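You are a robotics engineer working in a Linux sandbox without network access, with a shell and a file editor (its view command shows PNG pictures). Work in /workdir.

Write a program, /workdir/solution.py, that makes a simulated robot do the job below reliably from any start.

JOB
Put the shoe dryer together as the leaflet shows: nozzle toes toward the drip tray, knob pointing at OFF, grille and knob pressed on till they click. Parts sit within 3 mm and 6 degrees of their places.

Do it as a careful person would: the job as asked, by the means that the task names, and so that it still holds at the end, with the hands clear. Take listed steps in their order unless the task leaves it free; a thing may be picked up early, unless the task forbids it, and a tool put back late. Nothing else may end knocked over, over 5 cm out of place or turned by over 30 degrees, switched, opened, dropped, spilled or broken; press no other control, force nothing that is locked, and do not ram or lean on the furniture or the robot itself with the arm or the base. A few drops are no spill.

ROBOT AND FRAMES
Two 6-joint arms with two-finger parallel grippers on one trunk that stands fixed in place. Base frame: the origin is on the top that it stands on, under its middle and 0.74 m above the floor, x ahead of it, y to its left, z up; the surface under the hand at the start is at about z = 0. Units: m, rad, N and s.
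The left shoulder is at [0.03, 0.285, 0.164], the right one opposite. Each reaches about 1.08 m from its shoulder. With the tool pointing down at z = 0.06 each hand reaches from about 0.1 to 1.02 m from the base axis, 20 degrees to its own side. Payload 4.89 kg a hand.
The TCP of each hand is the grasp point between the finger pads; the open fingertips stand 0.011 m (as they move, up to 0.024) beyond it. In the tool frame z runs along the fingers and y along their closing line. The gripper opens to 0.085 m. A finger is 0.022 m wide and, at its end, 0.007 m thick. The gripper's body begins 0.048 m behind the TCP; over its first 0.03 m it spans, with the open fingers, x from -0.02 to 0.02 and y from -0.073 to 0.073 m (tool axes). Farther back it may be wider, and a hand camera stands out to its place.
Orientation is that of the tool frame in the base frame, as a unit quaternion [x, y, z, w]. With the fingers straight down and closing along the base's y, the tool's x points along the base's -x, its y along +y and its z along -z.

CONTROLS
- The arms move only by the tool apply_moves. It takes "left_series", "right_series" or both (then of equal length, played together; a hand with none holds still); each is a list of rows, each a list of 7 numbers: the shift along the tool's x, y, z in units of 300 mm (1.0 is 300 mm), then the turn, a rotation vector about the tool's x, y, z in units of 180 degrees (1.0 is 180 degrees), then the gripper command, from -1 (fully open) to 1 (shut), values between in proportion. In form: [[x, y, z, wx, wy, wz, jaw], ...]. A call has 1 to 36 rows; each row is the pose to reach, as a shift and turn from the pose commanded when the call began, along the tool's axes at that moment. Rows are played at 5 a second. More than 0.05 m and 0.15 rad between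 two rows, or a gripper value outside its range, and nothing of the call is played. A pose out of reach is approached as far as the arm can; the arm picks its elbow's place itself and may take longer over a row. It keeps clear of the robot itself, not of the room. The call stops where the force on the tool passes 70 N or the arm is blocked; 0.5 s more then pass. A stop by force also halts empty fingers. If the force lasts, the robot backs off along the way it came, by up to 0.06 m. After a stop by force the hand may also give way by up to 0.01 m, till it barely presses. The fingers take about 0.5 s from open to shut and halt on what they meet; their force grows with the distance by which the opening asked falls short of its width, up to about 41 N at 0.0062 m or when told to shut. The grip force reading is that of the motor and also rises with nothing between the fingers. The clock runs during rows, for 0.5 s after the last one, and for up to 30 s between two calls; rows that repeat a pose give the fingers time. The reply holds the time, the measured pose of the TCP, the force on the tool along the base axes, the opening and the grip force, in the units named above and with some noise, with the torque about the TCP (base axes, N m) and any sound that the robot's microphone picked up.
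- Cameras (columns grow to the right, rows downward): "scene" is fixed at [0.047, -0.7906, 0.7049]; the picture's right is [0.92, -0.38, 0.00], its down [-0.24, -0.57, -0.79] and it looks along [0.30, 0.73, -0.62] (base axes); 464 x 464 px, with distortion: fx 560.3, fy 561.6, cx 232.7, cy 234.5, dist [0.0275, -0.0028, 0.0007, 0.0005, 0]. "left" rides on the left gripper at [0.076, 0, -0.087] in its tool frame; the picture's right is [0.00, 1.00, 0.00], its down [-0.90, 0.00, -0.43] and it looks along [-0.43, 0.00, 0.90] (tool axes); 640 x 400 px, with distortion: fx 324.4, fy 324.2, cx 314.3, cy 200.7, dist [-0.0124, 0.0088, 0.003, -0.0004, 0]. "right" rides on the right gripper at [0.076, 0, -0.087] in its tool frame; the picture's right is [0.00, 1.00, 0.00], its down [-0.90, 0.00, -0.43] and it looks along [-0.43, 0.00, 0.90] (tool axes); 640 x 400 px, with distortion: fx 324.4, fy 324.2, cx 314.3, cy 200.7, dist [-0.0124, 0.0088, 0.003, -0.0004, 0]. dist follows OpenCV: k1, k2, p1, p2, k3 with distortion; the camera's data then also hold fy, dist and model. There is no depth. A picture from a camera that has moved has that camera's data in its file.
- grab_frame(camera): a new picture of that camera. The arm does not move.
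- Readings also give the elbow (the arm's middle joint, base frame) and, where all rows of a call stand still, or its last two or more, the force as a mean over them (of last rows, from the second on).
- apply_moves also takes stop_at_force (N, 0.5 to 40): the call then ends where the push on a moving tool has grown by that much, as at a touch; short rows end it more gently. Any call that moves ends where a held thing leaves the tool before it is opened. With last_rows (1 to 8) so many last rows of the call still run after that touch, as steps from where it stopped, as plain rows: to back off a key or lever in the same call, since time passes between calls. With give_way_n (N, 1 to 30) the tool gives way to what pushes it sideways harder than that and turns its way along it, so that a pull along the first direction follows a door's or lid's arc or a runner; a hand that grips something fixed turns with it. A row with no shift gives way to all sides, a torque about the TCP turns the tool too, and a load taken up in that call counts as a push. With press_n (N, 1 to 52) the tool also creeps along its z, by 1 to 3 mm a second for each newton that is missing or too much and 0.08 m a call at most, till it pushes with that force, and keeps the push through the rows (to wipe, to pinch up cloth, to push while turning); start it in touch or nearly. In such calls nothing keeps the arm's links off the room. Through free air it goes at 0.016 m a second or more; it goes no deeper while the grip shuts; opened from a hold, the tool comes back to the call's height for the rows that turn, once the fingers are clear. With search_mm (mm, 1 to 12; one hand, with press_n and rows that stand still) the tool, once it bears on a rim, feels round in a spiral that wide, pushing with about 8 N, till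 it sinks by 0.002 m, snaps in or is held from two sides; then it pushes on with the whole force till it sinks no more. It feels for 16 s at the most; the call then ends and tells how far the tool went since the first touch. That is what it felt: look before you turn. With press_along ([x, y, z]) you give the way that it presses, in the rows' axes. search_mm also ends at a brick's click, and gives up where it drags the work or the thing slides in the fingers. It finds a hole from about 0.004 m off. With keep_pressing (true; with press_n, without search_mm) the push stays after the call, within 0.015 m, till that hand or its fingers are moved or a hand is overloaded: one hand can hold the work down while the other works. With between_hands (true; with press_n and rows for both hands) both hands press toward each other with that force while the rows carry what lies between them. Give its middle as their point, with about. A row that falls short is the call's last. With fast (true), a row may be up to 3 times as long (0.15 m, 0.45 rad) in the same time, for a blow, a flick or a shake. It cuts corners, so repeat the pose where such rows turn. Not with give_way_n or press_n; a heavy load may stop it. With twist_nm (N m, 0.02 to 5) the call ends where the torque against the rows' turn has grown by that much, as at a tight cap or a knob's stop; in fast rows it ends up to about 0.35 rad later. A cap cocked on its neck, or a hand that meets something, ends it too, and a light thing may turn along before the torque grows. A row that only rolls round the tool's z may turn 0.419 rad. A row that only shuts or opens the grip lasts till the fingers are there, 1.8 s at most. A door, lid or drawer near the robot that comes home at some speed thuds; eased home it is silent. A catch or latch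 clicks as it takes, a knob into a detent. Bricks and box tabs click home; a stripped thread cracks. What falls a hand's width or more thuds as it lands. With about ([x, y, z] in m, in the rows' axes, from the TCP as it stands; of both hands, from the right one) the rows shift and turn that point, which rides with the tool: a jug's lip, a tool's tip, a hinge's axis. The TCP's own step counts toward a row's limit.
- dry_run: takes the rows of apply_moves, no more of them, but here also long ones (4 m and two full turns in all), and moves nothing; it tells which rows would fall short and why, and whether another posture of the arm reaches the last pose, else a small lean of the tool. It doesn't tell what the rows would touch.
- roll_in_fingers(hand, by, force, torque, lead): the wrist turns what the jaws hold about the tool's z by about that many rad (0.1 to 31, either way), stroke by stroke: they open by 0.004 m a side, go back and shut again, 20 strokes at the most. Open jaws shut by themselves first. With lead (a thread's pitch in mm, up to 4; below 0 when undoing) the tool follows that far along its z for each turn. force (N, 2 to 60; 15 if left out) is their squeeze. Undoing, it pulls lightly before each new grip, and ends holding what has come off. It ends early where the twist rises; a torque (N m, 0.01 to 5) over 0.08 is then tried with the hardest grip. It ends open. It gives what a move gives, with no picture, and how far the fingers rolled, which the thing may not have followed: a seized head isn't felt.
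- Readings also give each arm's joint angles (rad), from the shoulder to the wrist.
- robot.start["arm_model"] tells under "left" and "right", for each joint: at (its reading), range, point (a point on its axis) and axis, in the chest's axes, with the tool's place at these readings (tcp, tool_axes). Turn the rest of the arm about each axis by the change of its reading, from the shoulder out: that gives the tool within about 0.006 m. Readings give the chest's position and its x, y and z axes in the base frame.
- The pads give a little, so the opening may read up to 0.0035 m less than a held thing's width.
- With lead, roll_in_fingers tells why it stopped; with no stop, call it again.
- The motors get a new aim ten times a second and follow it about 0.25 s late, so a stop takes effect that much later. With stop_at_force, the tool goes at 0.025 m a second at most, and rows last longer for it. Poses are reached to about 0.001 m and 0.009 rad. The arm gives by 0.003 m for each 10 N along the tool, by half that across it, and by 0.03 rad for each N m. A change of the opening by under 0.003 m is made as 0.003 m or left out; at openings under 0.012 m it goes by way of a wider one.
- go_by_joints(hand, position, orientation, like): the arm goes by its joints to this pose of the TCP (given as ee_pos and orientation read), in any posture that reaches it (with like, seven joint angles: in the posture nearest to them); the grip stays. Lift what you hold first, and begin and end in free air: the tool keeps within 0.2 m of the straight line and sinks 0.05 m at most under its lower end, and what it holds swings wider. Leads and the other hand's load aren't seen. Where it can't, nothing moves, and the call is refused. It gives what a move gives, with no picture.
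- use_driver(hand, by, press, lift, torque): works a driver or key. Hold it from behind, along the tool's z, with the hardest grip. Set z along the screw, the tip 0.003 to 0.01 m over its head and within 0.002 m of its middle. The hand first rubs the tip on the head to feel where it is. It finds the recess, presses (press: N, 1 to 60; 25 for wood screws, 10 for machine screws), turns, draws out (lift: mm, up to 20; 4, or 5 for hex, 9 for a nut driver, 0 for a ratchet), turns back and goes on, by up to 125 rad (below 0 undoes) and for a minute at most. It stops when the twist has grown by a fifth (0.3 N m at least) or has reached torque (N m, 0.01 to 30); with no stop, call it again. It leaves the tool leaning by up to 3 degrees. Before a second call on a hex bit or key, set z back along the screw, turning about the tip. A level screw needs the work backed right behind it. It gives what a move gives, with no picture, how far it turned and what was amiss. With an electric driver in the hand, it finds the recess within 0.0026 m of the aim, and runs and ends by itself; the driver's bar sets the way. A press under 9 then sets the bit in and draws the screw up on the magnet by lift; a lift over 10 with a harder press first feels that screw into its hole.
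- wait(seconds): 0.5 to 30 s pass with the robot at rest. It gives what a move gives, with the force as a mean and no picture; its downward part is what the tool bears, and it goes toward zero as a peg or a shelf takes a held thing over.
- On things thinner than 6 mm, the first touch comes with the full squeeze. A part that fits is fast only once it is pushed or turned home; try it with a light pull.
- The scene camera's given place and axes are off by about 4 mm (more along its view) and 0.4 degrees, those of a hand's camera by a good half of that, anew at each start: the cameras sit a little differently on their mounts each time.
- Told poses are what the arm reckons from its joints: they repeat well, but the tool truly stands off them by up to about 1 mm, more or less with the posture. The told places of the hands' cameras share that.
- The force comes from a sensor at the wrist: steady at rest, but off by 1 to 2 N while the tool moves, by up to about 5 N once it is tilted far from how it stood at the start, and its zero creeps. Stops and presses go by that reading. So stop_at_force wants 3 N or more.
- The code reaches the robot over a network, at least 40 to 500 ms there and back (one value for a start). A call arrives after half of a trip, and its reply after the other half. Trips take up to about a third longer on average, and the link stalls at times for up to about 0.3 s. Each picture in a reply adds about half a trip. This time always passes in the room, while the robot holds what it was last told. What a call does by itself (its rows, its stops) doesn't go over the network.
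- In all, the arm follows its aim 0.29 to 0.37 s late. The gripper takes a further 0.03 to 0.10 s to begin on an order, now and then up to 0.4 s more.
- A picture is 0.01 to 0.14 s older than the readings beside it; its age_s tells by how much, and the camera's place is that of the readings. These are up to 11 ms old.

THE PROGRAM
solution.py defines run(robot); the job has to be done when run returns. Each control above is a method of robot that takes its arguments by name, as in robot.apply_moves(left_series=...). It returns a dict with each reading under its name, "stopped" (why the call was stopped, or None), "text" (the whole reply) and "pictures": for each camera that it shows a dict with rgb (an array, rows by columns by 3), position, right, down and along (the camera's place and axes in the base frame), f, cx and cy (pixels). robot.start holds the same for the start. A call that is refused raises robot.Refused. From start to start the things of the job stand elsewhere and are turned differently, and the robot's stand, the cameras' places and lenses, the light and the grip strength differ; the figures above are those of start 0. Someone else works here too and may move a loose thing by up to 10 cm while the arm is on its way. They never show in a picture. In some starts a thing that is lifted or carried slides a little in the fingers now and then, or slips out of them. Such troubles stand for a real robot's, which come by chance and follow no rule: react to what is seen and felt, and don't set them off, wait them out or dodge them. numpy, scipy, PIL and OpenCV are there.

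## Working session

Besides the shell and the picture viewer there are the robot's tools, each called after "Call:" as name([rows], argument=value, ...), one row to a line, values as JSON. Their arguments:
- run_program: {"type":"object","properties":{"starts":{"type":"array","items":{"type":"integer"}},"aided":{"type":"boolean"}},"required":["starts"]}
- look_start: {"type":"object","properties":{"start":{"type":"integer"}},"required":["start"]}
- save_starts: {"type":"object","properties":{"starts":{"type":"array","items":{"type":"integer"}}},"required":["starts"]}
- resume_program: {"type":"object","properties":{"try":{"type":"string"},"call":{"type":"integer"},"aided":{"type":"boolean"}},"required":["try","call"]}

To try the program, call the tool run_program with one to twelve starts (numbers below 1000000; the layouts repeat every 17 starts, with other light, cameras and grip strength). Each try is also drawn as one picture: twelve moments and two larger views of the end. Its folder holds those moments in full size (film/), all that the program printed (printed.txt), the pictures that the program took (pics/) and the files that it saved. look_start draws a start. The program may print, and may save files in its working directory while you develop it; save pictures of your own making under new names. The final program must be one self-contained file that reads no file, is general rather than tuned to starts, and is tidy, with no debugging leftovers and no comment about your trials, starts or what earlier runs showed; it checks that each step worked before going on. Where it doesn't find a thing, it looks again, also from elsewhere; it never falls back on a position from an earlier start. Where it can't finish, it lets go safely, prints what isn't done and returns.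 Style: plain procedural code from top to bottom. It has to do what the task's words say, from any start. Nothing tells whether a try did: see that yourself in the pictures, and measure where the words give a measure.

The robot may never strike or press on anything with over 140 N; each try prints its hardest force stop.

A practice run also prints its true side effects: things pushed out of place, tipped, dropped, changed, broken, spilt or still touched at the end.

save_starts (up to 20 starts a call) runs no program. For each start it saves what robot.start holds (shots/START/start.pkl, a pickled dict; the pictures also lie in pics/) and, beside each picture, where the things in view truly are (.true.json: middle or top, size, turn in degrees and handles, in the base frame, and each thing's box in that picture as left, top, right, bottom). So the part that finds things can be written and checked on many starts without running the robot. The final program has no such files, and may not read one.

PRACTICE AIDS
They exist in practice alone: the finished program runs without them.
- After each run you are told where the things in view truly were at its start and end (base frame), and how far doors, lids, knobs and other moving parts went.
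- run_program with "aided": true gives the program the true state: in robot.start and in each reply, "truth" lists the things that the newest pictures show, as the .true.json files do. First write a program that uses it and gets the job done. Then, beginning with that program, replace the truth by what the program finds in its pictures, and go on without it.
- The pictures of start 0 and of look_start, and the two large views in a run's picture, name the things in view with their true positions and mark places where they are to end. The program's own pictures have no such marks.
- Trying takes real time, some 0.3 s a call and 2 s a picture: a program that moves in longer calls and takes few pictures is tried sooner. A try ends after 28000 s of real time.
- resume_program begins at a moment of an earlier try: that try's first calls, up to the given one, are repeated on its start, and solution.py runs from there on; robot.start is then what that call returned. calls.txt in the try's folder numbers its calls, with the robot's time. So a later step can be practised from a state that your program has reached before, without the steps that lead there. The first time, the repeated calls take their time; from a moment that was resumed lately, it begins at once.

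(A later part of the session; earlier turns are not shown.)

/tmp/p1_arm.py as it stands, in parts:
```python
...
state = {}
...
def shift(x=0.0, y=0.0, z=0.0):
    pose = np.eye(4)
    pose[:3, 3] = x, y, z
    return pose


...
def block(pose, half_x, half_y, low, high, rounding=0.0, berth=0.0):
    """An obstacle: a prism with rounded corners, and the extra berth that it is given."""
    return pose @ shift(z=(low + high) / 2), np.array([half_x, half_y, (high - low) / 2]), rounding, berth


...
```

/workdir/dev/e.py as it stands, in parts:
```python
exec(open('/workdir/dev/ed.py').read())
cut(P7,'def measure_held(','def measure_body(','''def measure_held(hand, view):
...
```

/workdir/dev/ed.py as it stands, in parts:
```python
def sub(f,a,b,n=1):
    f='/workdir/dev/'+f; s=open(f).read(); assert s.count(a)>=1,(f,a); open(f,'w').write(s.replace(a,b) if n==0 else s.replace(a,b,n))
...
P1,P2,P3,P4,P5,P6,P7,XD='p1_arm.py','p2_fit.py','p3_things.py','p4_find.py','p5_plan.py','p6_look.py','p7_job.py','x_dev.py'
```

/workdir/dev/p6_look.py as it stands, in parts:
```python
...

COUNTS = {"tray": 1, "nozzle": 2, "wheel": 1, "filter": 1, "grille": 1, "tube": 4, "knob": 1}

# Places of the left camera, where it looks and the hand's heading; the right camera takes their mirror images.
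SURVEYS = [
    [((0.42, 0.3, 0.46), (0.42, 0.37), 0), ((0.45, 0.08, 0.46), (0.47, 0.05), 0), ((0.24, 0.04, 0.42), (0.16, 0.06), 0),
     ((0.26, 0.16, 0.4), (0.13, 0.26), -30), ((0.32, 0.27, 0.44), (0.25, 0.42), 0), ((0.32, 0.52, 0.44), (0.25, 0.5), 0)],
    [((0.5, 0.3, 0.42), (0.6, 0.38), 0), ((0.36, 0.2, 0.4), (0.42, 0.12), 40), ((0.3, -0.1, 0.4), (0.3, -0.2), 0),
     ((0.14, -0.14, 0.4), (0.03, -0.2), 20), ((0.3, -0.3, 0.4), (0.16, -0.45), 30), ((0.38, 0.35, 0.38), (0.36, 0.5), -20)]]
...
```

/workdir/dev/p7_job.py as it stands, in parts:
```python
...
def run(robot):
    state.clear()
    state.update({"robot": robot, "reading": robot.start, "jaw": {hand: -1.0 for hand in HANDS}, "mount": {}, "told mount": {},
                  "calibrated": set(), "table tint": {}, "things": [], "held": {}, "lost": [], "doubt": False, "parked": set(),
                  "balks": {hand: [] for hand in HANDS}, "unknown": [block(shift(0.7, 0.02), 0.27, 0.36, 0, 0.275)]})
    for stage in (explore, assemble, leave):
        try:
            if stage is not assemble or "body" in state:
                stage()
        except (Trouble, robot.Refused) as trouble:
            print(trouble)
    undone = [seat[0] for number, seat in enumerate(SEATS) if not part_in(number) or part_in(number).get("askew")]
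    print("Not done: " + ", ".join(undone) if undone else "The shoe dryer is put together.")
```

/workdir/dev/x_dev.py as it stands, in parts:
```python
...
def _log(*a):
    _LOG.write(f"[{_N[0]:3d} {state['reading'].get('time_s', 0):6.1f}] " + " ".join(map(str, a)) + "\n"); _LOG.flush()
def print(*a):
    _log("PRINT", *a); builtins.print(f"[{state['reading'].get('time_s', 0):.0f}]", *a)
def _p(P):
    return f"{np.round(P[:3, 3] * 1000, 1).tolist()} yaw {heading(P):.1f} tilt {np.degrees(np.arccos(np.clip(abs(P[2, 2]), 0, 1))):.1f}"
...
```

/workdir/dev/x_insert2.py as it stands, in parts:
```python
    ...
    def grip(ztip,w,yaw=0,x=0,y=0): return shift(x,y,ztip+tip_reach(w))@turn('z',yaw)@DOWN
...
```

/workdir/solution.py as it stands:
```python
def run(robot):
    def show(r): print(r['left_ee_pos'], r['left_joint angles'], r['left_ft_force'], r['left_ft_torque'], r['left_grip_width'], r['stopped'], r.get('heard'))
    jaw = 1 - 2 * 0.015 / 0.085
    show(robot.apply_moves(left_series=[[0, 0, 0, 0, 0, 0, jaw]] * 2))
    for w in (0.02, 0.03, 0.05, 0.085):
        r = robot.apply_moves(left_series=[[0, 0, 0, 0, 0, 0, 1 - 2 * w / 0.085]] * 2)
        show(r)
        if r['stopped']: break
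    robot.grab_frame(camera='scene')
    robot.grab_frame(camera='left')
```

```bash
cd /workdir; cat dev/p5_plan.py; cat dev/p3_things.py | sed -n 1,98p
```

```text
# ---------------------------------------------------------------- planning grips

# Rounded prisms (x, y, half x, half y, low, high, rounding) that wrap each kind of thing.
BULK = {
    "body": [(0, 0, 0.16, 0.06, 0, 0.06, 0.012), (0, -0.086, 0.148, 0.034, 0, 0.014, 0), (0.07, -0.01, 0.003, 0.003, 0, 0.07, 0.003)]
    + [(0, y, 0.148, 0.003, 0, 0.025, 0) for y in (-0.117, -0.063)] + [(x, -0.09, 0.008, 0.03, 0, 0.025, 0) for x in (0.14, -0.14)]
    + [(x, 0, 0.015, 0.023, 0, 0.08, 0.006) for x in (0.12, -0.12)],
    "leaflet": [(0, 0, 0.21, 0.097, 0, 0.012, 0), (0, 0.047, 0.21, 0.05, 0, 0.16, 0)],
    "filter": [(0, 0, 0.007, 0.035, 0, 0.054, 0)],
    "wheel": [(0, 0, 0.032, 0.032, 0, 0.014, 0.032), (0, 0, 0.008, 0.008, 0.01, 0.027, 0.008)],
    "knob": [(0, 0, 0.016, 0.016, 0, 0.021, 0.016)],
    "grille": [(0, 0, 0.041, 0.041, 0, 0.01, 0.041), (0, 0, 0.009, 0.009, 0.006, 0.024, 0.009)],
    "tray": [(0, 0, 0.13, 0.0225, 0, 0.022, 0.003)],
    "tube": [(0, 0, 0.018, 0.026, 0, 0.095, 0.009)],
    "nozzle": [(0, -0.001, 0.02, 0.027, 0, 0.07, 0.009), (0, -0.024, 0.021, 0.03, 0.058, 0.099, 0.009)],
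}
ACROSS, ALONG, ENDS = [(1, 0, 0), (-1, 0, 0)], [(0, 1, 0), (0, -1, 0)], [(0, 0, 1), (0, 0, -1)]
AROUND = [(np.cos(angle), np.sin(angle), 0) for angle in np.radians(np.arange(0, 360, 15))]

# Where the fingers can take a part: the point, the closing lines, the width there, how far the fingertips go
# past the point, how low in the part's frame they may go (if it sets a limit), and how well the grip serves to fit it.
PINCHES = {
    "filter": [((0, 0, 0.048), ACROSS, 0.014, 0.007, 0, 1), ((0, 0, 0.034), ALONG, 0.0695, 0.005, 0, 0),
               ((0, 0, 0.027), ENDS, 0.0535, 0.005, 0, 0)] + [((0, y, 0.04), ACROSS, 0.014, 0.006, 0, 0) for y in (0, 0.022, -0.022)],
    "wheel": [((0, 0, 0.022), AROUND, 0.016, 0.006, 0.015, 1), ((0, 0, 0.003), AROUND, 0.064, 0.008, 0, 0)],
    "knob": [((0, 0, 0.011), AROUND, 0.031, 0.007, 0, 1), ((0, 0, 0.009), AROUND, 0.031, 0.002, 0, 0)],
    "grille": [((0, 0, 0.019), AROUND, 0.018, 0.005, 0.012, 1), ((0, 0, 0.0075), AROUND, 0.082, 0.007, 0, 0)],
    "tray": [((x, y, 0.018), [(0, way, 0)], 0.003, 0.0055, 0.005, float(x != 0))
             for x, way in ((0.05, -1), (-0.05, 1), (0, 1), (0, -1)) for y in (0.021, -0.021)]
    + [((x, 0, 0.012), ALONG, 0.045, 0.006, 0, 0) for x in (0.11, 0.05, 0, -0.05, -0.11)]
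    + [((x, 0.015 * side, 0.01), ENDS, 0.021, 0.004, 0, 0) for x in (0.05, -0.05) for side in (1, -1)],
    "tube": [((0, 0, 0.062), ACROSS, 0.036, 0.012, 0, 1), ((0, 0, 0.062), ALONG, 0.052, 0.012, 0, 0.5)]
    + [((0, y, z), ACROSS, 0.036, depth, 0, 0) for z in (0.045, 0.018) for y, depth in ((0, 0.008), (0.012, 0.003), (-0.012, 0.003))]
    + [((0, 0, z), ALONG, 0.052, depth, 0, 0) for z in (0.045, 0.018) for depth in (0.008, 0.0)],
    "nozzle": [((0, -0.011, 0.064), ACROSS[:1], 0.041, 0.015, 0, 1), ((0, -0.011, 0.064), ACROSS[1:], 0.041, 0.015, 0, 0.1),
               ((0, -0.003, 0.042), ACROSS, 0.039, 0.006, 0, 0), ((0, 0, 0.014), ACROSS, 0.036, 0.004, 0, 0),
               ((0, 0, 0.02), ALONG, 0.052, 0.005, 0, 0), ((0, 0, 0.014), ALONG, 0.052, 0.0, 0, 0)],
}

# The greatest lean, in degrees, at which a part that is let go on the table falls upright.
LEANS = {"filter": 0, "wheel": 60, "knob": 45, "grille": 60, "tray": 60, "tube": 15, "nozzle": 20}
TILTS = (0, 15, -15, 30, -30, 45, -45, 55, -55, 64, -64, 72, -72)
DRAG_OPENING = 0.012
RISE = 0.12
COLUMN = np.array([0, 0.012, 0.03, 0.055, 0.085, RISE])
CLUTTER = block(shift(), 1.0, 1.0, -0.1, 0.098)
HOME = {hand: np.array([-0.2 if hand == "right" else 0.0, -0.12, 1.62, 1.94, np.pi / 2, 0.0]) for hand in HANDS}
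PARKS = np.array([(pan, lift, elbow, lift + elbow + 0.8, np.pi / 2, 0) for pan in (-0.7, 0, 0.3, 0.65, 1.0, 1.4)
                  for lift, elbow in ((-0.05, 1.2), (-0.4, 1.3), (0.3, 0.7))])


def blocks_of(thing, berth=0.002):
    blocks = [block(thing["pose"] @ shift(x, y), *size, berth) for x, y, *size in BULK[thing["kind"]]]
    if thing["kind"] == "leaflet":
        blocks.append(block(thing["pose"] @ LEAFLET_FACE, 0.21, 0.15, -0.008, 0, 0, berth + 0.003))
    return blocks


def things_but(*left_out):
    """The things that stand about, without the given ones and those in a hand."""
    return [thing for thing in state["things"] if not any(thing is one for one in (*left_out, *state["held"].values()))]


def obstacles(*left_out):
    return [piece for thing in things_but(*left_out) for piece in blocks_of(thing)] + state["unknown"]


def part_balls(kind, pose):
    """Balls (x, y, z, radius) that fill a part at this pose."""
    balls = []
    for x, y, half_x, half_y, low, high, rounding in BULK[kind]:
        half = np.array([half_x, half_y, (high - low) / 2])
        radius = max(half.min(), 0.008)
        rows = [np.linspace(-1, 1, int(np.ceil(size / radius * 0.9))) * (size - radius) if size > radius * 1.12 else [0] for size in half]
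        points = np.stack(np.meshgrid(*rows), -1).reshape(-1, 3) + [x, y, (low + high) / 2]
        points = points[block_distance(block(shift(x, y), half_x, half_y, -1, 1, rounding), points) < -0.5 * radius]
        balls.append(np.c_[carry(pose, points), np.full(len(points), 1.15 * radius)])
    return np.concatenate(balls)


def load_balls(hand):
    part = state["held"].get(hand)
    return part_balls(part["kind"], part["in hand"]) if part else None


def grips_on(part, tilts):
    """The grips that the part offers as it lies, each with the tool's pose in the part's frame."""
    pose, grips = part["pose"], []
    for point, lines, width, depth, lowest, merit in PINCHES[part["kind"]]:
        site, balls = carry(pose, point), hand_balls(min(width + 0.011, FULL_OPEN))
        balls = balls[balls[:, 3] > (0.012 if lowest else 0)]
        floors = [(UP, site[2] - 0.002)] + [(pose[:3, 2], point[2] - lowest)] * (lowest > 0)
        for line in np.array(lines) @ pose[:3, :3].T:
            if abs(line[2]) > (0.3 if lines is AROUND else 0.72):
                continue
            frame = shift(*site)
            frame[:3, 2] = -pose[:3, 2] if is_upright(pose) else unit(line * line[2] - UP)
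            frame[:3, :2] = np.c_[np.cross(line, frame[:3, 2]), line]
            for tilt in tilts:
                tool, reach = frame @ turn("y", tilt), depth
                for normal, height in floors:
                    x, y, z = normal @ tool[:3, :3]
                    reach = min(reach, (height - 0.011 * abs(x) - (width / 2 + 0.016) * abs(y)) / -z if z < -0.2 else -1)
                tool = tool @ shift(z=reach - tip_reach(width))
                if (reach > -0.005 and (model_distance(part["kind"], pose, carry(tool, balls[:, :3])) > balls[:, 3] - 0.002).all()
                        and (tilt == 0 or rises_freely(part["kind"], pose, tool, width))):
                    grips.append({"tool": inverse(pose) @ tool, "width": width, "tilt": tilt,
                                  "merit": merit * (tilt == 0 and is_upright(pose))})
    return grips


def above(tools, height):
    """Tool poses so far back along their way down, whose last stretch leans sideways as the fingers do."""
    tools = np.array(tools)
    tools[..., :3, 3] += height * UP - np.clip(height, 0, 0.03) * tools[..., :3, 1] * tools[..., 2:3, 1]
    return tools


def way_down(tool, first, last, step):
    """The poses over a tool pose from one height, which is left out, to another."""
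    return [above(tool, height) for height in np.linspace(first, last, int(abs(last - first) / step + 0.99) + 1)[1:]]


def rises_freely(kind, pose, tool, width):
    """Whether the hand, opened a little wider than this, can rise from the tool pose without catching the part."""
    balls = hand_balls(min(width + 0.012, FULL_OPEN))
    points = np.array([carry(above(tool, height), balls[:, :3]) for height in np.arange(0.015, 0.11, 0.012)])
    return (model_distance(kind, pose, points) > balls[:, 3] + 0.001).all()


def backing(kind, goal, grip):
    """How far the hand has to draw back along its fingers, after setting a part down, before it can rise."""
    pose, tool = landed(kind, goal), goal @ grip["tool"]
    return next((back for back in (0, 0.02, 0.035) if rises_freely(kind, pose, tool @ shift(z=-back), grip["width"])), 0.05)


def column_joints(hand, tools, heights=COLUMN):
    """Joint angles for each tool pose at each of the heights above it."""
    lifted = np.stack([above(np.reshape(tools, (-1, 4, 4)), height) for height in heights], 1)
    return joints_for(hand, lifted).reshape(len(lifted), len(heights), 6)


def parks_for(hand):
    """The postures in which the arm can wait, with its balls in each."""
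    parks = np.r_[HOME[hand][None], PARKS]
    parks = parks[clearance(hand, parks, obstacles() + [CLUTTER], FULL_OPEN) > 0.004]
    return [(joints, whole_arm(hand, joints)) for joints in parks]


def arm_gap(hand, joints, other_arm, loads=None):
    """For each row of joint angles, the gap that this arm and its load leave to the balls of the other arm."""
    tools, links = arm_shape(hand, joints)
    grip = hand_balls(FULL_OPEN)
    grip = grip[grip[:, 3] > 0.009]
    points = np.concatenate([links, grip[:, :3] @ np.swapaxes(tools[:, :3, :3], 1, 2) + tools[:, None, :3, 3]], 1)
    gaps = ball_distance(points, np.r_[LINK_RADII + 0.006, grip[:, 3] + 0.003], other_arm) - 0.021
    return gaps if loads is None else np.minimum(gaps, ball_distance(loads[..., :3], loads[0, :, 3], other_arm) - 0.008)


def column_room(hand, tools, opening, blocks, kind, poses):
    """For each tool pose, the room that is left on the way straight up from it, the other arm making way.

    The hand lifts a part of the given kind from the pose that goes with that tool pose.
    """
    joints = column_joints(hand, tools)
    room = np.where(np.abs(np.diff(joints, axis=1)).max((1, 2)) < 0.5, 1.0, -1.0)
    for balked in state["balks"][hand]:
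        room[np.abs((np.array(tools) - balked) * [1, 1, 1, 25]).max((1, 2)) < 0.5] = -1.0
    for level in range(len(COLUMN)):
        good = room > 0
        room[good] = np.minimum(room[good], clearance(hand, joints[good, level], blocks, opening))
    good = np.flatnonzero(room > 0)
    if len(good):
        rows, balls = joints[good][:, 1::2].reshape(-1, 6), part_balls(kind, np.eye(4))
        loads = np.array([np.c_[carry(poses[k], balls[:, :3]) + height * UP, balls[:, 3]] for k in good for height in COLUMN[1::2]])
        own = arm_shape(hand, rows)[1][:, SHOULDER_BALLS]
        own = np.concatenate([own, np.broadcast_to(LINK_RADII[SHOULDER_BALLS, None], own.shape[:2] + (1,))], 2)
        own = (ball_distance(loads[..., :3], balls[:, 3], own) - 0.008).reshape(-1, 3).min(1)
        gaps = [arm_gap(hand, rows, parked, loads).reshape(-1, 3).min(1) for _, parked in parks_for(OTHER[hand])]
        room[good] = np.min([room[good], own, np.max(gaps, 0) - 0.004], 0)
    return room


def picks(hand, part, grips, blocks):
    """Those of the grips with which this hand can take the part, each with its opening and its score."""
    usable = []
    for width in {grip["width"] for grip in grips}:
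        waiting = [grip for grip in grips if grip["width"] == width]
        for spare in (0.024, 0.011):
            if waiting:
                opening = min(width + spare, FULL_OPEN)
                cost = 0.45 * (width + 0.024 - opening)
                tools = [part["pose"] @ grip["tool"] for grip in waiting]
                room = column_room(hand, tools, opening, blocks, part["kind"], [part["pose"]] * len(tools))
                usable += [dict(grip, hand=hand, opening=opening, score=min(left, 0.012) - cost)
                           for grip, left in zip(waiting, room) if left > 0.001]
                waiting = [grip for grip, left in zip(waiting, room) if left <= 0.001]
    return usable


def turned_alike(kind, pose):
    """The poses in which a part sits as it does in the given one."""
    period = 360 if kind == "knob" else KINDS[kind][1] or 30
    return [pose @ turn("z", angle) for angle in range(0, 360, period)]


def awkwardness(hand, tools):
    """A small cost for far reaches, reaches across and a twisted wrist."""
    joints = joints_for(hand, tools)
    return 0.001 * (np.abs(joints[:, 5]) + np.abs(joints[:, 0]) + 2 * np.abs(joints[:, 2] - 1.9))


def plan_fitting(part, seat):
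    """The best way to take the part from above and bring it to its seat with the same grip, or None."""
    grips = [grip for grip in grips_on(part, [0]) if grip["merit"]]
    under = [state["body"]] + [thing for thing in state["things"] if thing.get("seat") is not None and thing["kind"] != "nozzle"
                               and np.linalg.norm(thing["pose"][:2, 3] - seat[:2, 3]) < 0.02]
    at_seat = np.linalg.norm(part["pose"][:2, 3] - seat[:2, 3]) < 0.006 and part["pose"][2, 3] > 0.008
    plans = []
    for hand in HANDS:
        usable = picks(hand, part, grips, obstacles(part, *under * int(at_seat)))
        options = [dict(grip, goal=goal) for grip in usable for goal in turned_alike(part["kind"], seat)
                   if part["kind"] != "tray" or (inverse(seat) @ goal @ grip["tool"])[1, 3] < 0]
        for width in {option["width"] for option in options}:
            group = [option for option in options if option["width"] == width]
            ends = np.array([option["goal"] @ option["tool"] for option in group])
            _, first, same = np.unique(np.round(ends.reshape(-1, 16), 1) + 0, axis=0, return_index=True, return_inverse=True)
            room = column_room(hand, ends[first], width + 0.012, obstacles(part, *under), part["kind"],
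                               [group[k]["goal"] for k in first])[same.ravel()]
            costs = awkwardness(hand, ends) + awkwardness(hand, [part["pose"] @ option["tool"] for option in group])
            plans += [dict(option, score=option["score"] + min(left, 0.015) + 0.012 * option["merit"] - cost)
                      for option, left, cost in zip(group, room, costs) if left > 0.001]
    return max(plans, key=lambda plan: plan["score"], default=None)


def free_spots(part):
    """Places on the table with room around them, the best first, each with its distance from the nearest thing."""
    grid = np.mgrid[0.12:state["far wall"] - 0.1:0.03, 0.08 - state["right edge"]:state["left wall"] - 0.1:0.03]
    spots = np.c_[grid.reshape(2, -1).T, np.zeros(grid[0].size)]
    room = np.min([block_distance(piece, spots + [0, 0, z]) for piece in FIXTURES + obstacles(part) for z in (0.005, 0.06)], 0)
    size = np.linalg.norm(MODELS[part["kind"]]["half"][:2])
    from_arms = np.linalg.norm(np.abs(spots[:, :2]) - ARM_ROOT[:2], axis=1)
    scores = np.minimum(room, size + 0.05) + 0.3 * np.minimum(from_arms, 0.32) - 0.06 * np.linalg.norm(spots - middle(part), axis=1)
    chosen = []
    for k in np.argsort(-scores):
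        if room[k] > min(size, 0.04) + 0.008 and all(np.linalg.norm(spots[k] - spot) > 0.05 for spot in chosen):
            chosen.append(spots[k])
    return chosen[:14]


def new_rests(part, grip, ups):
    """The rests, about the origin, into which the part can be turned with this grip."""
    kind, rests = part["kind"], []
    aside = unit(np.cross(grip["tool"][:3, 1], UP))
    for up in ups:
        if not KINDS[kind][1]:
            up = (*aside[:2] * np.hypot(*up[:2]), up[2])
        for same in [up, (-up[0], -up[1], up[2])] if KINDS[kind][1] < 360 and abs(up[2]) < 1 else [up]:
            rest = resting(kind, same)
            tool = rest @ grip["tool"]
            if abs(tool[2, 1]) < 0.1 and tool[2, 2] < -0.25:
                rests.append(rest)
    return rests


def stand_ups(part, grip):
    """The rests in which this grip can leave the part upright, or leaning so that it falls upright."""
    back = -unit(grip["tool"][:2, 2])
    leans = [np.radians(lean) for lean in (0, 8, 15, 20, 30, 45, 60) if lean <= LEANS[part["kind"]]]
    if part["pose"][2, 2] > 0.5 or abs(grip["tool"][2, 1]) > 0.1:
        leans = leans[:1]
    return [rest for lean in leans for rest in new_rests(part, grip, [(*back * np.sin(lean), np.cos(lean))])]


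def landed(kind, pose):
    """Where a part comes to rest that is let go on the table at this pose."""
    if pose[2, 2] < np.cos(np.radians(LEANS[kind] + 1)):
        return pose
    corners = carry(pose, MODELS[kind]["corners"])
    pivot = shift(*corners[corners[:, 2] < corners[:, 2].min() + 0.0005].mean(0))
    fall = nudged(np.eye(4), np.r_[0, 0, 0, Rotation.align_vectors([UP], [pose[:3, 2]])[0].as_rotvec()])
    pose = pivot @ fall @ inverse(pivot) @ pose
    return shift(z=-pose[2, 3]) @ pose


def gaps_around(part, poses):
    """The gaps that the part would leave at the poses (columns) to the table's edges and to each obstacle (rows)."""
    balls = part_balls(part["kind"], np.eye(4))
    points = np.array([carry(pose, balls[:, :3]) for pose in poses])
    x, y = points[..., 0], points[..., 1]
    gaps = [x + 0.04, state["far wall"] - x, state["left wall"] - y, state["right edge"] + y]
    return (np.array(gaps + [block_distance(piece, points) for piece in FIXTURES + obstacles(part)]) - balls[:, 3]).min(2)


def plan_setting_down(part, options, helps):
    """A free spot for the part, by one of the options (grips, each with a rest), such that helps() accepts its pose there."""
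    blocks = obstacles(part)
    for spot in free_spots(part) if options else ():
        plans = []
        for option in options:
            goals = np.array([shift(*spot) @ turn("z", yaw) @ option["rest"] for yaw in range(0, 360, 30)])
            gaps = gaps_around(part, goals).min(0)
            goals, gaps = goals[gaps > 0.008], gaps[gaps > 0.008]
            if len(goals):
                tools, opening = goals @ option["tool"], min(option["width"] + 0.016, FULL_OPEN)
                room = np.min([column_room(option["hand"], tools @ shift(z=-back), opening, blocks, part["kind"], goals)
                               for back in {0, backing(part["kind"], option["rest"], option)}], 0)
                plans += [dict(option, goal=goal, score=option["score"] + min(left, 0.012) + 0.3 * min(gap, 0.03) - cost)
                          for goal, left, gap, cost in zip(goals, room, gaps, awkwardness(option["hand"], tools)) if left > 0.001]
        tried = []
        for plan in sorted(plans, key=lambda plan: -plan["score"]):
            pose = landed(part["kind"], plan["goal"])
            shape = pose[:3, :3] if KINDS[part["kind"]][1] else pose[:3, 2]
            if len(tried) < 4 and all(np.abs(shape - other).max() > 0.7 for other in tried):
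                if helps(pose):
                    return plan
                tried.append(shape)
    return None


def plan_move(part, ups, helps):
    """A way to take the part and set it down in one of these rests (if none, upright), such that helps() accepts its new pose."""
    grips, options = grips_on(part, TILTS), []
    for hand in HANDS:
        found = []
        for grip in picks(hand, part, grips, obstacles(part)):
            off_centre = np.linalg.norm((grip["tool"][:3, 3] - MODELS[part["kind"]]["middle"])[:2])
            for rest in new_rests(part, grip, ups) if ups else stand_ups(part, grip):
                slant = max(np.arccos(np.clip(-(pose @ grip["tool"])[2, 2], -1, 1)) for pose in (part["pose"], rest))
                lean = 0 if ups else np.degrees(np.arccos(min(rest[2, 2], 1))) / (LEANS[part["kind"]] + 1)
                cost = (0.012 * slant ** 3 + 0.012 * lean ** 2 + 0.03 * off_centre + 0.1 * grip["width"]
                        + 0.02 * abs((part["pose"] @ grip["tool"])[2, 1]))
                found.append(dict(grip, rest=rest, score=grip["score"] - cost))
        options += sorted(found, key=lambda option: -option["score"])[:8]
    return plan_setting_down(part, options, helps)


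def with_pose(part, pose, question):
    """The answer to the question, asked as if the part stood at this pose."""
    now, part["pose"] = part["pose"], pose
    try:
        return question()
    finally:
        part["pose"] = now


def fingertips_on(part):
    """Tool poses in which the nearly shut fingers bear on top of the part, the upright ones first."""
    kind, pose = part["kind"], part["pose"]
    column = part_balls(kind, pose)[:, :3].mean(0) + np.arange(0, 0.08, 0.001)[:, None] * UP
    top = column[np.argmax(model_distance(kind, pose, column) > 0)]
    tools = [shift(*top) @ turn("z", yaw) @ DOWN @ turn("y", tilt) @ shift(z=-tip_reach(DRAG_OPENING) - 0.0002 * abs(tilt))
             for tilt in (0, 20, -20, 40, -40) for yaw in range(0, 360, 30)]
    balls = hand_balls(DRAG_OPENING)
    balls = balls[balls[:, 3] > 0.012]
    return np.array([tool for tool in tools if (model_distance(kind, pose, carry(tool, balls[:, :3])) > balls[:, 3]).all()])


def plan_drag(part):
    """A way to draw a part that lies in a tight place along the table, under the fingertips, to where it can be gripped."""
    kind, pose, ways = part["kind"], part["pose"], []
    lengths = np.arange(0, 0.161, 0.01)
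    for direction in np.array(AROUND):
        gaps = gaps_around(part, [shift(*length * direction) @ pose for length in lengths])
        free = np.cumprod((gaps > np.minimum(gaps[:, :1], 0.003) - 0.001).all(0))
        ways += [(min(gaps[:, k].min(), 0.035) - 0.12 * lengths[k], lengths[k] * direction) for k in range(3, free.sum(), 3)]
    tools, blocks, plans = fingertips_on(part), obstacles(part), []
    for _, way in sorted(ways, key=lambda way: -way[0])[:24] if len(tools) else ():
        options = []
        for hand in HANDS:
            room = [column_room(hand, step @ tools, DRAG_OPENING, blocks, kind, [step @ pose] * len(tools))
                    for step in (shift(*share * way) for share in (0, 0.33, 0.67, 1))]
            options += [{"hand": hand, "tool": inverse(pose) @ tool, "way": way, "score": min(left, 0.012) - 0.03 * tool[2, 2]}
                        for tool, left in zip(tools, np.min(room, 0)) if left > 0.001]
        if options:
            plans.append(max(options, key=lambda option: option["score"]))
            moved = dict(part, pose=shift(*way) @ pose)
            if any(len(picks(hand, moved, grips_on(moved, TILTS[:5]), blocks)) > 1 for hand in HANDS):
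                return plans[-1]
    return plans[0] if plans else None


def plan_help(part, seat):
    """A part, and a move or a drag for it, after which the given part is easier to fit; or None."""
    def stand_up():
        return plan_move(part, (), lambda pose: with_pose(part, pose, lambda: plan_fitting(part, seat)))

    plan, ups = stand_up(), KINDS[part["kind"]][2][1:]
    if not stands_on_table(part["pose"]):
        for up in ups:
            plan = plan or plan_move(part, [up], lambda pose: with_pose(part, pose, stand_up))
        plan = plan or plan_move(part, ups, lambda pose: np.linalg.norm(pose[:2, 3] - part["pose"][:2, 3]) > 0.1)
        if not plan and carry(part["pose"], MODELS[part["kind"]]["corners"])[:, 2].min() < 0.006:
            plan = plan_drag(part)
    if plan:
        return part, plan
    loose = [thing for thing in things_but(part) if thing["kind"] in PINCHES and thing.get("seat") is None]
    gaps = [min(block_distance(piece, middle(part)) for piece in blocks_of(thing)) for thing in loose]
    for k in np.argsort(gaps)[:3]:
        near = loose[k]
        plan = gaps[k] < 0.14 and plan_move(near, (), lambda pose: np.linalg.norm(pose[:2, 3] - middle(part)[:2]) > 0.17)
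        if plan:
            return near, plan
    plan = stands_on_table(part["pose"]) and plan_drag(part)
    return (part, plan) if plan else None

# ---------------------------------------------------------------- the things

def slanted_ring(back, front, half_x, rounding):
    """A cross-section of the nozzle between a point (y, z) on its back and one on its front."""
    (y, z), (dy, dz) = np.add(back, front) / 2, np.subtract(back, front)
    half_y = np.hypot(dy, dz) / 2
    section = ring(half_x, half_y, 0, min(rounding, half_y - 1e-4), facets=3)
    return carry(shift(0, y, z) @ turn("x", np.degrees(np.arctan2(dz, dy))), section)


NOZZLE_RINGS = [ring(0.018, 0.026, z, 0.0097, facets=3) for z in (0, 0.024)] + [
    slanted_ring(row[:2], row[2:4], *row[4:]) for row in 0.001 * np.array([
        (21.1, 44.2, -25.1, 41.8, 19.4, 11.3), (12.0, 65.0, -28.8, 55.6, 20.1, 13.3), (-2.8, 81.4, -32.5, 67.3, 21.4, 11.5),
        (-17.4, 93.4, -40.2, 74.9, 19.7, 10.7), (-33.5, 97.5, -47.7, 79.3, 18.5, 8.8), (-42.9, 98.1, -51.0, 84.2, 14.2, 7.3),
        (-50.0, 96.5, -54.1, 87.3, 9.7, 4.6)])]
NOZZLE_SOLIDS = [(lower, upper, "blue", False) for lower, upper in zip(NOZZLE_RINGS, NOZZLE_RINGS[1:])]

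TRAY_SOLIDS = [(ring(0.1297, 0.0223, 0, 0.005), ring(0.13, 0.0223, 0.0208, 0.005), "blue", False)]
SOCKET = ring(0.0153, 0.0233, -0.0001, 0.007)[::-1]
LEAFLET_FACE = shift(0, -0.0964, 0.0065) @ turn("x", 60) @ shift(y=0.1495)

MODELS = {
    "leaflet": build_model([(*(carry(LEAFLET_FACE, ring(0.2097, 0.1495, z)) for z in (-0.005, 0)), "light", False)]),
    "leaflet foot": build_model([prism(ring(0.2097, 0.02, 0, y=-0.077), 0.005, "light")]),
    "body": build_model(
        [prism(ring(0.1598, 0.0598, 0.0045, 0.0118), 0.0594, "pale"), prism(ring(0.148, 0.0325, 0.002, y=-0.0875), 0.0244, "pale")]
        + [prism(ring(0.0145, 0.0225, 0.06, 0.0062, x=x), 0.077, "dark") for x in (0.12, -0.12)],
        [(ring(0.00736, 0.0354, 0.0595, x=-0.07), "dark"), (circle(0.0359, 0.0595), "dark")]),
    "filter": build_model([prism(ring(0.00695, 0.0347, 0), 0.0535, "green", True)]),
    "wheel": build_model([prism(circle(0.032, 0), 0.0029, "red"), prism(circle(0.008, 0.0029, facets=20), 0.0266, "any", True)]),
    "knob": build_model([prism(circle(0.0153, 0, facets=28), 0.0182, "dark")],
                        [(ring(0.0016, 0.007, 0.0197, y=0.008), "light"), (circle(0.0044, -0.0001, facets=12)[::-1], "dark")]),
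    "grille": build_model(
        [prism(circle(0.035, 0), 0.005, "dark"), prism(circle(0.0409, 0.005), 0.0097, "dark"),
         prism(circle(0.0091, 0.0097, facets=20), 0.023, "any")], [(circle(0.0328, 0.0098), "any"), (circle(0.0328, -0.0001)[::-1], "any")]),
    "tray": dict(build_model(TRAY_SOLIDS), ends=0.126),
    "tube": build_model(
        [prism(ring(0.018, 0.026, 0, 0.0099), 0.075, "slate", True), prism(ring(0.01465, 0.0226, 0.075, 0.0062), 0.0908, "slate"),
         (ring(0.01465, 0.0226, 0.0908, 0.0062), ring(0.0124, 0.0202, 0.095, 0.0041), "slate", False)],
        [(ring(0.01185, 0.0199, 0.0951, 0.0036), "dark"), (SOCKET, "dark")]),
    "nozzle": build_model(NOZZLE_SOLIDS, [(SOCKET, "dark")]),
}

# From as near as the fingers, the nozzle's vents and the tray's rounded rim show too.
VENTS = [(carry(shift(0, y, z) @ turn("x", -slope), ring(0.0102, 0.0009, 0)), "not blue") for y, z, slope in (
    (0.0152, 0.0573, 65), (0.0095, 0.0679, 55), (0.0023, 0.0767, 48),
    (-0.0060, 0.0846, 38), (-0.0149, 0.0911, 28), (-0.0251, 0.0959, 18))]
NEAR_MODELS = {"nozzle": build_model(NOZZLE_SOLIDS, VENTS),
               "tray": dict(build_model([prism(ring(0.13, 0.0225, 0, 0.005), 0.0213, "blue")]), ends=0.126)}

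# A part that has tumbled may lie against any background, and the tray's open top has to be told from its bottom.
TUMBLED_MODELS = {kind: {**model, "any tone": 0.5} for kind, model in MODELS.items()}
TUMBLED_MODELS["tray"].update(build_model(TRAY_SOLIDS, [(ring(0.1278, 0.0201, 0.0209, 0.003), "any")]))

POINTER = build_model([prism(ring(0.0016, 0.007, 0.0196, y=0.008), 0.0197, "light")])

# For each kind: its colour class, the turn after which it looks the same (0 if it is round),
# and the directions in its own frame that point up when it rests on the table, upright first.
KINDS = {
    "body": ("grey", 360, [(0, 0, 1)]),
    "leaflet": ("not table", 360, [(0, 0, 1)]),
    "leaflet foot": ("not table", 360, [(0, 0, 1)]),
    "tray": ("blue", 180, [(0, 0, 1), (0, 1, 0), (0, 0, -1)]),
    "nozzle": ("blue", 360, [(0, 0, 1), (1, 0, 0.03), (-1, 0, 0.03), (0, 0.952, 0.306), (0, -0.695, -0.72), (0, -0.92, -0.39)]),
    "wheel": ("red", 0, [(0, 0, 1), (0.48, 0, -0.88)]),
    "filter": ("green", 180, [(0, 0, 1), (1, 0, 0), (0, 1, 0)]),
    "grille": ("dark", 0, [(0, 0, 1), (0.39, 0, -0.92)]),
    "tube": ("dark", 180, [(0, 0, 1), (1, 0, 0), (0, 1, 0), (0, 0, -1)]),
    "knob": ("dark", 0, [(0, 0, 1), (1, 0, 0), (0, 0, -1)]),
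}


def resting(kind, up):
    """The pose of a thing that rests on the table with its middle over the origin."""
    pose = np.eye(4)
    pose[:3, :3] = Rotation.align_vectors([UP], [unit(np.array(up, float))])[0].as_matrix()
    corners = carry(pose, MODELS[kind]["corners"])
    return shift(*-(corners.min(0) + corners.max(0))[:2] / 2, 0 if up[2] == 1 else -corners[:, 2].min()) @ pose


def model_distance(kind, pose, points):
    """About how far the points lie outside the thing; below zero inside it."""
    hulls = MODELS[kind]["hulls"]
    local = carry(inverse(pose), points)
    return np.min([(local @ hull[:, :3].T - hull[:, 3]).max(-1) for hull in hulls], 0)


def middle(thing):
    return carry(thing["pose"], MODELS[thing["kind"]]["middle"])


def is_upright(pose):
    return pose[2, 2] > 0.98


def stands_on_table(pose):
    return pose[2, 2] > 0.9995 and abs(pose[2, 3]) < 0.002
```

```bash
cd /workdir; cat dev/ed.py; cat dev/build.sh; sed -n 90,140p dev/x_dev.py; python3 - <<'E'
exec(open('dev/ed.py').read())
sub(P5,'''    """The rests in which this grip can leave the part upright, or leaning so that it falls upright."""
''','''    """The rests in which this grip can leave the part upright, or leaning so that it falls upright.

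    A tray that is held by its wall is never left leaning: it could stay hooked on the finger inside it.
    """
''')
sub(P5,'''    if part["pose"][2, 2] > 0.5 or abs(grip["tool"][2, 1]) > 0.1:
''','''    if part["pose"][2, 2] > 0.5 or abs(grip["tool"][2, 1]) > 0.1 or grip["width"] < 0.005:
''')
sub(P7,'''        except (Trouble, robot.Refused) as trouble:
            print(trouble)
    undone''','''        except Exception as trouble:
            print(f"{stage.__name__} was broken off: {trouble}")
    undone''')
E
```

```text
def sub(f,a,b,n=1):
    f='/workdir/dev/'+f; s=open(f).read(); assert s.count(a)>=1,(f,a); open(f,'w').write(s.replace(a,b) if n==0 else s.replace(a,b,n))
def cut(f,a,b,new):
    f='/workdir/dev/'+f; s=open(f).read(); i=s.index(a); j=s.index(b,i) if b else len(s); open(f,'w').write(s[:i]+new+s[j:])
P1,P2,P3,P4,P5,P6,P7,XD='p1_arm.py','p2_fit.py','p3_things.py','p4_find.py','p5_plan.py','p6_look.py','p7_job.py','x_dev.py'
#!/bin/bash
# build.sh [dev]
cd /workdir
cat dev/p[1-7]_*.py > solution.py
if [ "$1" != "" ]; then cat dev/x_dev.py >> solution.py; fi
for f in "${@:2}"; do cat $f >> solution.py; done
python3 -c "import ast;ast.parse(open('/workdir/solution.py').read())" && wc -l solution.py
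_wrap('press', before=lambda h, f, r, *a, **k: _PECKS.__setitem__(state['held'][h]['kind'], _PECKS.get(state['held'][h]['kind'], 0) + (f == 6) + 10 * (f == 12) + 100 * (f == 10)))
_run = run
def run(robot):
    t0 = time.time()
    try: _run(_Robot(robot))
    except BaseException:
        print(traceback.format_exc()[-1500:])
    finally:
        pickle.dump(_REC, open('rec.pkl', 'wb'))
        if 'body' in state: _things()
        builtins.print('pecks', _PECKS, 'views', len(_REC), 'calls', _N[0], 'real %.0f cpu %.0f' % (time.time() - t0, time.process_time()))
```

```bash
cd /workdir; cat dev/p4_find.py | sed -n 1,130p; grep -n '"far wall"\|"unknown"' dev/p*.py | cut -c1-200
```

```text
# ---------------------------------------------------------------- finding things

CELL = 0.005
LAYERS = np.array([0.003, 0.009, 0.018, 0.034, 0.052, 0.072, 0.09])
VOXELS = np.stack(np.meshgrid(LAYERS, np.arange(-0.08, 0.8, CELL), np.arange(-0.72, 0.72, CELL), indexing="ij"), -1)[..., [1, 2, 0]]
COLOURS = ("grey", "dark", "blue", "red", "green", "not table")
STANDING = (0.006, 0.006, 1e-6, 1e-6, 1e-6, 0.2)
LYING = (0.006, 0.006, 0.0003, 0.01, 0.01, 0.2)
FREE = (0.006, 0.006, 0.006, 0.25, 0.25, 0.25)


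def ramp(values, low, high):
    return np.clip((values - low) / (high - low), 0, 1)


def colour_classes(view):
    """How well each pixel fits each colour class, judged against the colour of the table top."""
    if "classes" not in view:
        logs = np.log(view["image"] + 8)
        tints = logs @ np.array([[1 / 3, -1, -0.5], [1 / 3, 0, 1], [1 / 3, 1, -0.5]], np.float32)
        ground = VOXELS[0, 8:118:2, 49:249:2].reshape(-1, 3)
        ground = ground[in_sight(view, ground)]
        if len(ground) > 200 or view["hand"] not in state["table tint"]:
            top = sample(tints, project(view, ground)[0][None])[0]
            top = top[np.abs(top[:, 2] - np.median(top[:, 2])) < 0.06]
            state["table tint"][view["hand"]] = np.median(top[top[:, 1] < np.percentile(top[:, 1], 20) + 0.06], 0)
        bright, blue, green = np.moveaxis(tints - state["table tint"][view["hand"]], -1, 0)
        plain = ramp(blue, 0.55, 0.45) * ramp(np.abs(green), 0.17, 0.11)
        grey = plain * np.maximum(ramp(blue, 0.06, 0.13), ramp(bright, -0.65, -0.95))
        dark = grey * ramp(bright, 0.05, -0.25)
        view["classes"] = np.stack([
            grey, dark, ramp(blue, 0.42, 0.58), ramp(green, -0.13, -0.22) * ramp(blue, 0.1, -0.1),
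            np.maximum(ramp(green, 0.08, 0.2), 0.15 * dark), 1 - plain + grey], -1).astype(np.float16)
    return view["classes"]


def colours_at(views, points, others=()):
    """The mean fit to each colour class of the pixels on which the points show, and in how many views they show."""
    total, count = np.zeros((len(points), len(COLOURS)), np.float32), np.zeros(len(points), np.float32)
    for view in views:
        seen = np.flatnonzero(in_sight(view, points, others))
        u, v = np.round(project(view, points[seen])[0]).astype(int).T
        total[seen] += colour_classes(view)[v, u]
        count[seen] += 1
    return total / (count[:, None] + 0.2), count


def measure_table(views, others):
    """Sets the limits of the work space at the dark gaps along the table's edges, where these show."""
    for name, way, first, margin in (("left wall", (0, 1), 0.48, 0.003), ("far wall", (1, 0), 0.6, 0.003),
                                     ("right edge", (0, -1), 0.42, 0.0)):
        across = np.arange(first, first + 0.3, 0.002)
        along = np.arange(-0.1, 0.68, 0.01) if way[1] else np.arange(-0.5, 0.55, 0.01)
        points = across[:, None, None] * np.r_[way, 0] + along[:, None] * np.abs(np.r_[way[::-1], 0])
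        drops, seen = 0, 0
        for view in views:
            shown = in_sight(view, points.reshape(-1, 3), others).reshape(points.shape[:2])
            shown = shown[:-3] & shown[3:]
            light = np.log(sample(view["image"], project(view, points)[0]).mean(-1) + 8)
            drops, seen = drops + (shown * np.clip(light[:-3] - light[3:], -0.6, 0.6)).sum(1), seen + shown.sum(1)
        drops = drops / (seen + 15)
        if drops.max() > 0.15:
            state[name] = across[np.argmax(drops > 0.75 * drops.max())] + 0.003 + margin


def colour_votes(views, others, beyond=0.0):
    """For each colour class, its share in the views of each voxel over the table, or so far beyond its free edge."""
    x, y = VOXELS[..., 0], VOXELS[..., 1]
    inside = (x < state["far wall"]) & (y < state["left wall"]) & (y > -state["right edge"] - beyond)
    votes = np.zeros(inside.shape + (len(COLOURS) + 1,), np.float32)
    colours, count = colours_at(views, VOXELS[inside], others)
    votes[inside] = np.c_[colours, 0.3 + 0.7 * (count > 0)]
    return {name: np.ascontiguousarray(votes[..., k]) for k, name in enumerate(COLOURS + ("seen",))}


def likely_poses(votes, kind, up):
    """(score, pose) wherever the thing's colour fills its shape and ends around it."""
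    colour, period, _ = KINDS[kind]
    rest = resting(kind, up)
    size = np.linalg.norm(MODELS[kind]["half"])
    cells = np.arange(-int(size / CELL) - 4, int(size / CELL) + 5) * CELL
    points = np.stack(np.meshgrid(LAYERS, cells, cells, indexing="ij"), -1)[..., [1, 2, 0]]
    yaws = np.arange(0, (period if abs(up[2]) == 1 else 360) or 1, 6 if size > 0.1 else 15)
    scores = []
    for yaw in yaws:
        distance = model_distance(kind, turn("z", yaw) @ rest, points)
        inside = distance < 0.001
        around = (distance > 0.005) & (distance < 0.017) & inside.any((1, 2))[:, None, None]
        around = np.float32(0.6 * around / around.sum())
        pairs = [*zip(votes[colour], np.float32(inside / inside.sum()) - around), (votes["seen"][0], around.sum(0))]
        scores.append(sum(cv2.filter2D(layer, -1, kernel, borderType=cv2.BORDER_CONSTANT)
                          for layer, kernel in pairs if kernel.any()) - 0.6)
    scores = np.array(scores)
    peaks = (scores == maximum_filter(scores, (3, 7, 7), mode="wrap")) & (scores > 0.15)
    return [(scores[k, i, j], shift(*VOXELS[0, i, j, :2]) @ turn("z", yaws[k]) @ rest) for k, i, j in np.argwhere(peaks)]


def aim_pointer(views, pose, others):
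    """The knob's pose, turned about its axis so that its pointer lies along the light line on its top."""
    angles = np.arange(0, 360, 4)
    line = [(0, y, 0.0197) for y in (0.005, 0.008, 0.011)]
    points = np.array([carry(pose @ turn("z", angle), line) for angle in angles])
    light = np.zeros(len(angles))
    for view in views:
        if in_sight(view, points.reshape(-1, 3), others).all() and unit(carry(inverse(pose), camera_pose(view)[:3, 3]))[2] > 0.2:
            values = np.log(sample(view["image"], project(view, points)[0]).mean(-1) + 8).mean(1)
            light += (values - np.median(values)) / np.linalg.norm(camera_pose(view)[:3, 3] - pose[:3, 3]) ** 2
    pose = pose @ turn("z", angles[np.argmax(light)])
    fit = fit_model(views, POINTER, pose, (0.001, 0.001, 1e-6, 1e-6, 1e-6, 0.2), others, (5, 3, 3))
    return pose @ turn("z", heading(inverse(pose) @ fit["pose"]) * (fit["support"] > 0.7))


def fit_thing(views, kind, pose, others, spans=(10, 6, 3), spread=None):
    """Fits a thing near the pose; the result's worth also counts whether the thing's colour fills its outline."""
    spread = spread or (STANDING if stands_on_table(pose) else LYING)
    model = (TUMBLED_MODELS if spread in (LYING, FREE) else MODELS)[kind]
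    views = [view for view in views if in_sight(view, carry(pose, model["corners"][::3])).any()]
    fit = fit_model(views, model, pose, spread, others, spans)
    if kind == "knob" and pose[2, 2] > -0.6:
        fit = fit_model(views, model, aim_pointer(views, fit["pose"], others), (*spread[:5], 1e-6), others, (3, 3))
    core = np.concatenate([0.8 * corners[::2] + 0.2 * corners.mean(0) for corners in model["rings"]])
    colours, count = colours_at(views, carry(fit["pose"], core), others)
    filled = colours[:, COLOURS.index(KINDS[kind][0])] @ count / max(count.sum(), 1)
    fit["worth"] = fit["support"] * ramp(filled, 0.08, 0.25) * ramp(fit["seen"], 0.15, 0.55)
    fit["worth"] *= ramp(carry(fit["pose"], model["corners"])[:, 2].min(), -0.02, -0.006)
    fit["evidence"] = (2 * fit["worth"] - 1) * sum(len(found["good"]) for found in fit["each"] if found)
    return fit


dev/p1_arm.py:231:    gaps = np.minimum(state["far wall"] - points[..., 0], state["left wall"] - points[..., 1]) - 0.004
dev/p4_find.py:51:    for name, way, first, margin in (("left wall", (0, 1), 0.48, 0.003), ("far wall", (1, 0), 0.6, 0.003),
dev/p4_find.py:70:    inside = (x < state["far wall"]) & (y < state["left wall"]) & (y > -state["right edge"] - beyond)
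dev/p5_plan.py:66:    return [piece for thing in things_but(*left_out) for piece in blocks_of(thing)] + state["unknown"]
dev/p5_plan.py:239:    grid = np.mgrid[0.12:state["far wall"] - 0.1:0.03, 0.08 - state["right edge"]:state["left wall"] - 0.1:0.03]
dev/p5_plan.py:295:    gaps = [x + 0.04, state["far wall"] - x, state["left wall"] - y, state["right edge"] + y]
dev/p6_look.py:217:    state.update({"far wall": max(0.69, reach[0] + 0.012), "left wall": max(0.54, reach[1] + 0.012), "right edge": 0.66})
dev/p6_look.py:230:        state["unknown"] = []
dev/p7_job.py:596:                  "balks": {hand: [] for hand in HANDS}, "unknown": [block(shift(0.7, 0.02), 0.27, 0.36, 0, 0.275)]})
```

```bash
cd /workdir; python3 - <<'E'
exec(open('dev/ed.py').read())
sub(P6,'''COUNTS = {"tray": 1, "nozzle": 2, "wheel": 1, "filter": 1, "grille": 1, "tube": 4, "knob": 1}
''','''COUNTS = {"tray": 1, "nozzle": 2, "wheel": 1, "filter": 1, "grille": 1, "tube": 4, "knob": 1}

# The arms keep within these limits until the table's edges are measured, and stay high
# over the far half of the table until the leaflet, the one tall thing, has been found.
FIRST_LIMITS = {"far wall": 0.69, "left wall": 0.54, "right edge": 0.66}
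FAR_HALF = block(shift(0.7, 0.02), 0.27, 0.36, 0, 0.275)
''')
sub(P6,'''    state.update({"far wall": max(0.69, reach[0] + 0.012), "left wall": max(0.54, reach[1] + 0.012), "right edge": 0.66})
''','''    for wall, extent in zip(("far wall", "left wall"), reach):
        state[wall] = max(state[wall], extent + 0.012)
''')
sub(P7,'''"unknown": [block(shift(0.7, 0.02), 0.27, 0.36, 0, 0.275)]})''','''"unknown": [FAR_HALF], **FIRST_LIMITS})''')
sub(XD,'''def print(*a):
    _log("PRINT", *a);''','''def print(*a):
    if 'broken off' in str(a[0]): _log(traceback.format_exc())
    _log("PRINT", *a);''')
E
bash dev/build.sh dev; python3 -m pyflakes solution.py 2>&1 | head; mkdir -p dev/bak30; cp dev/p*.py dev/bak30/
```

```text
2449 solution.py
python3.13: No module named pyflakes
```

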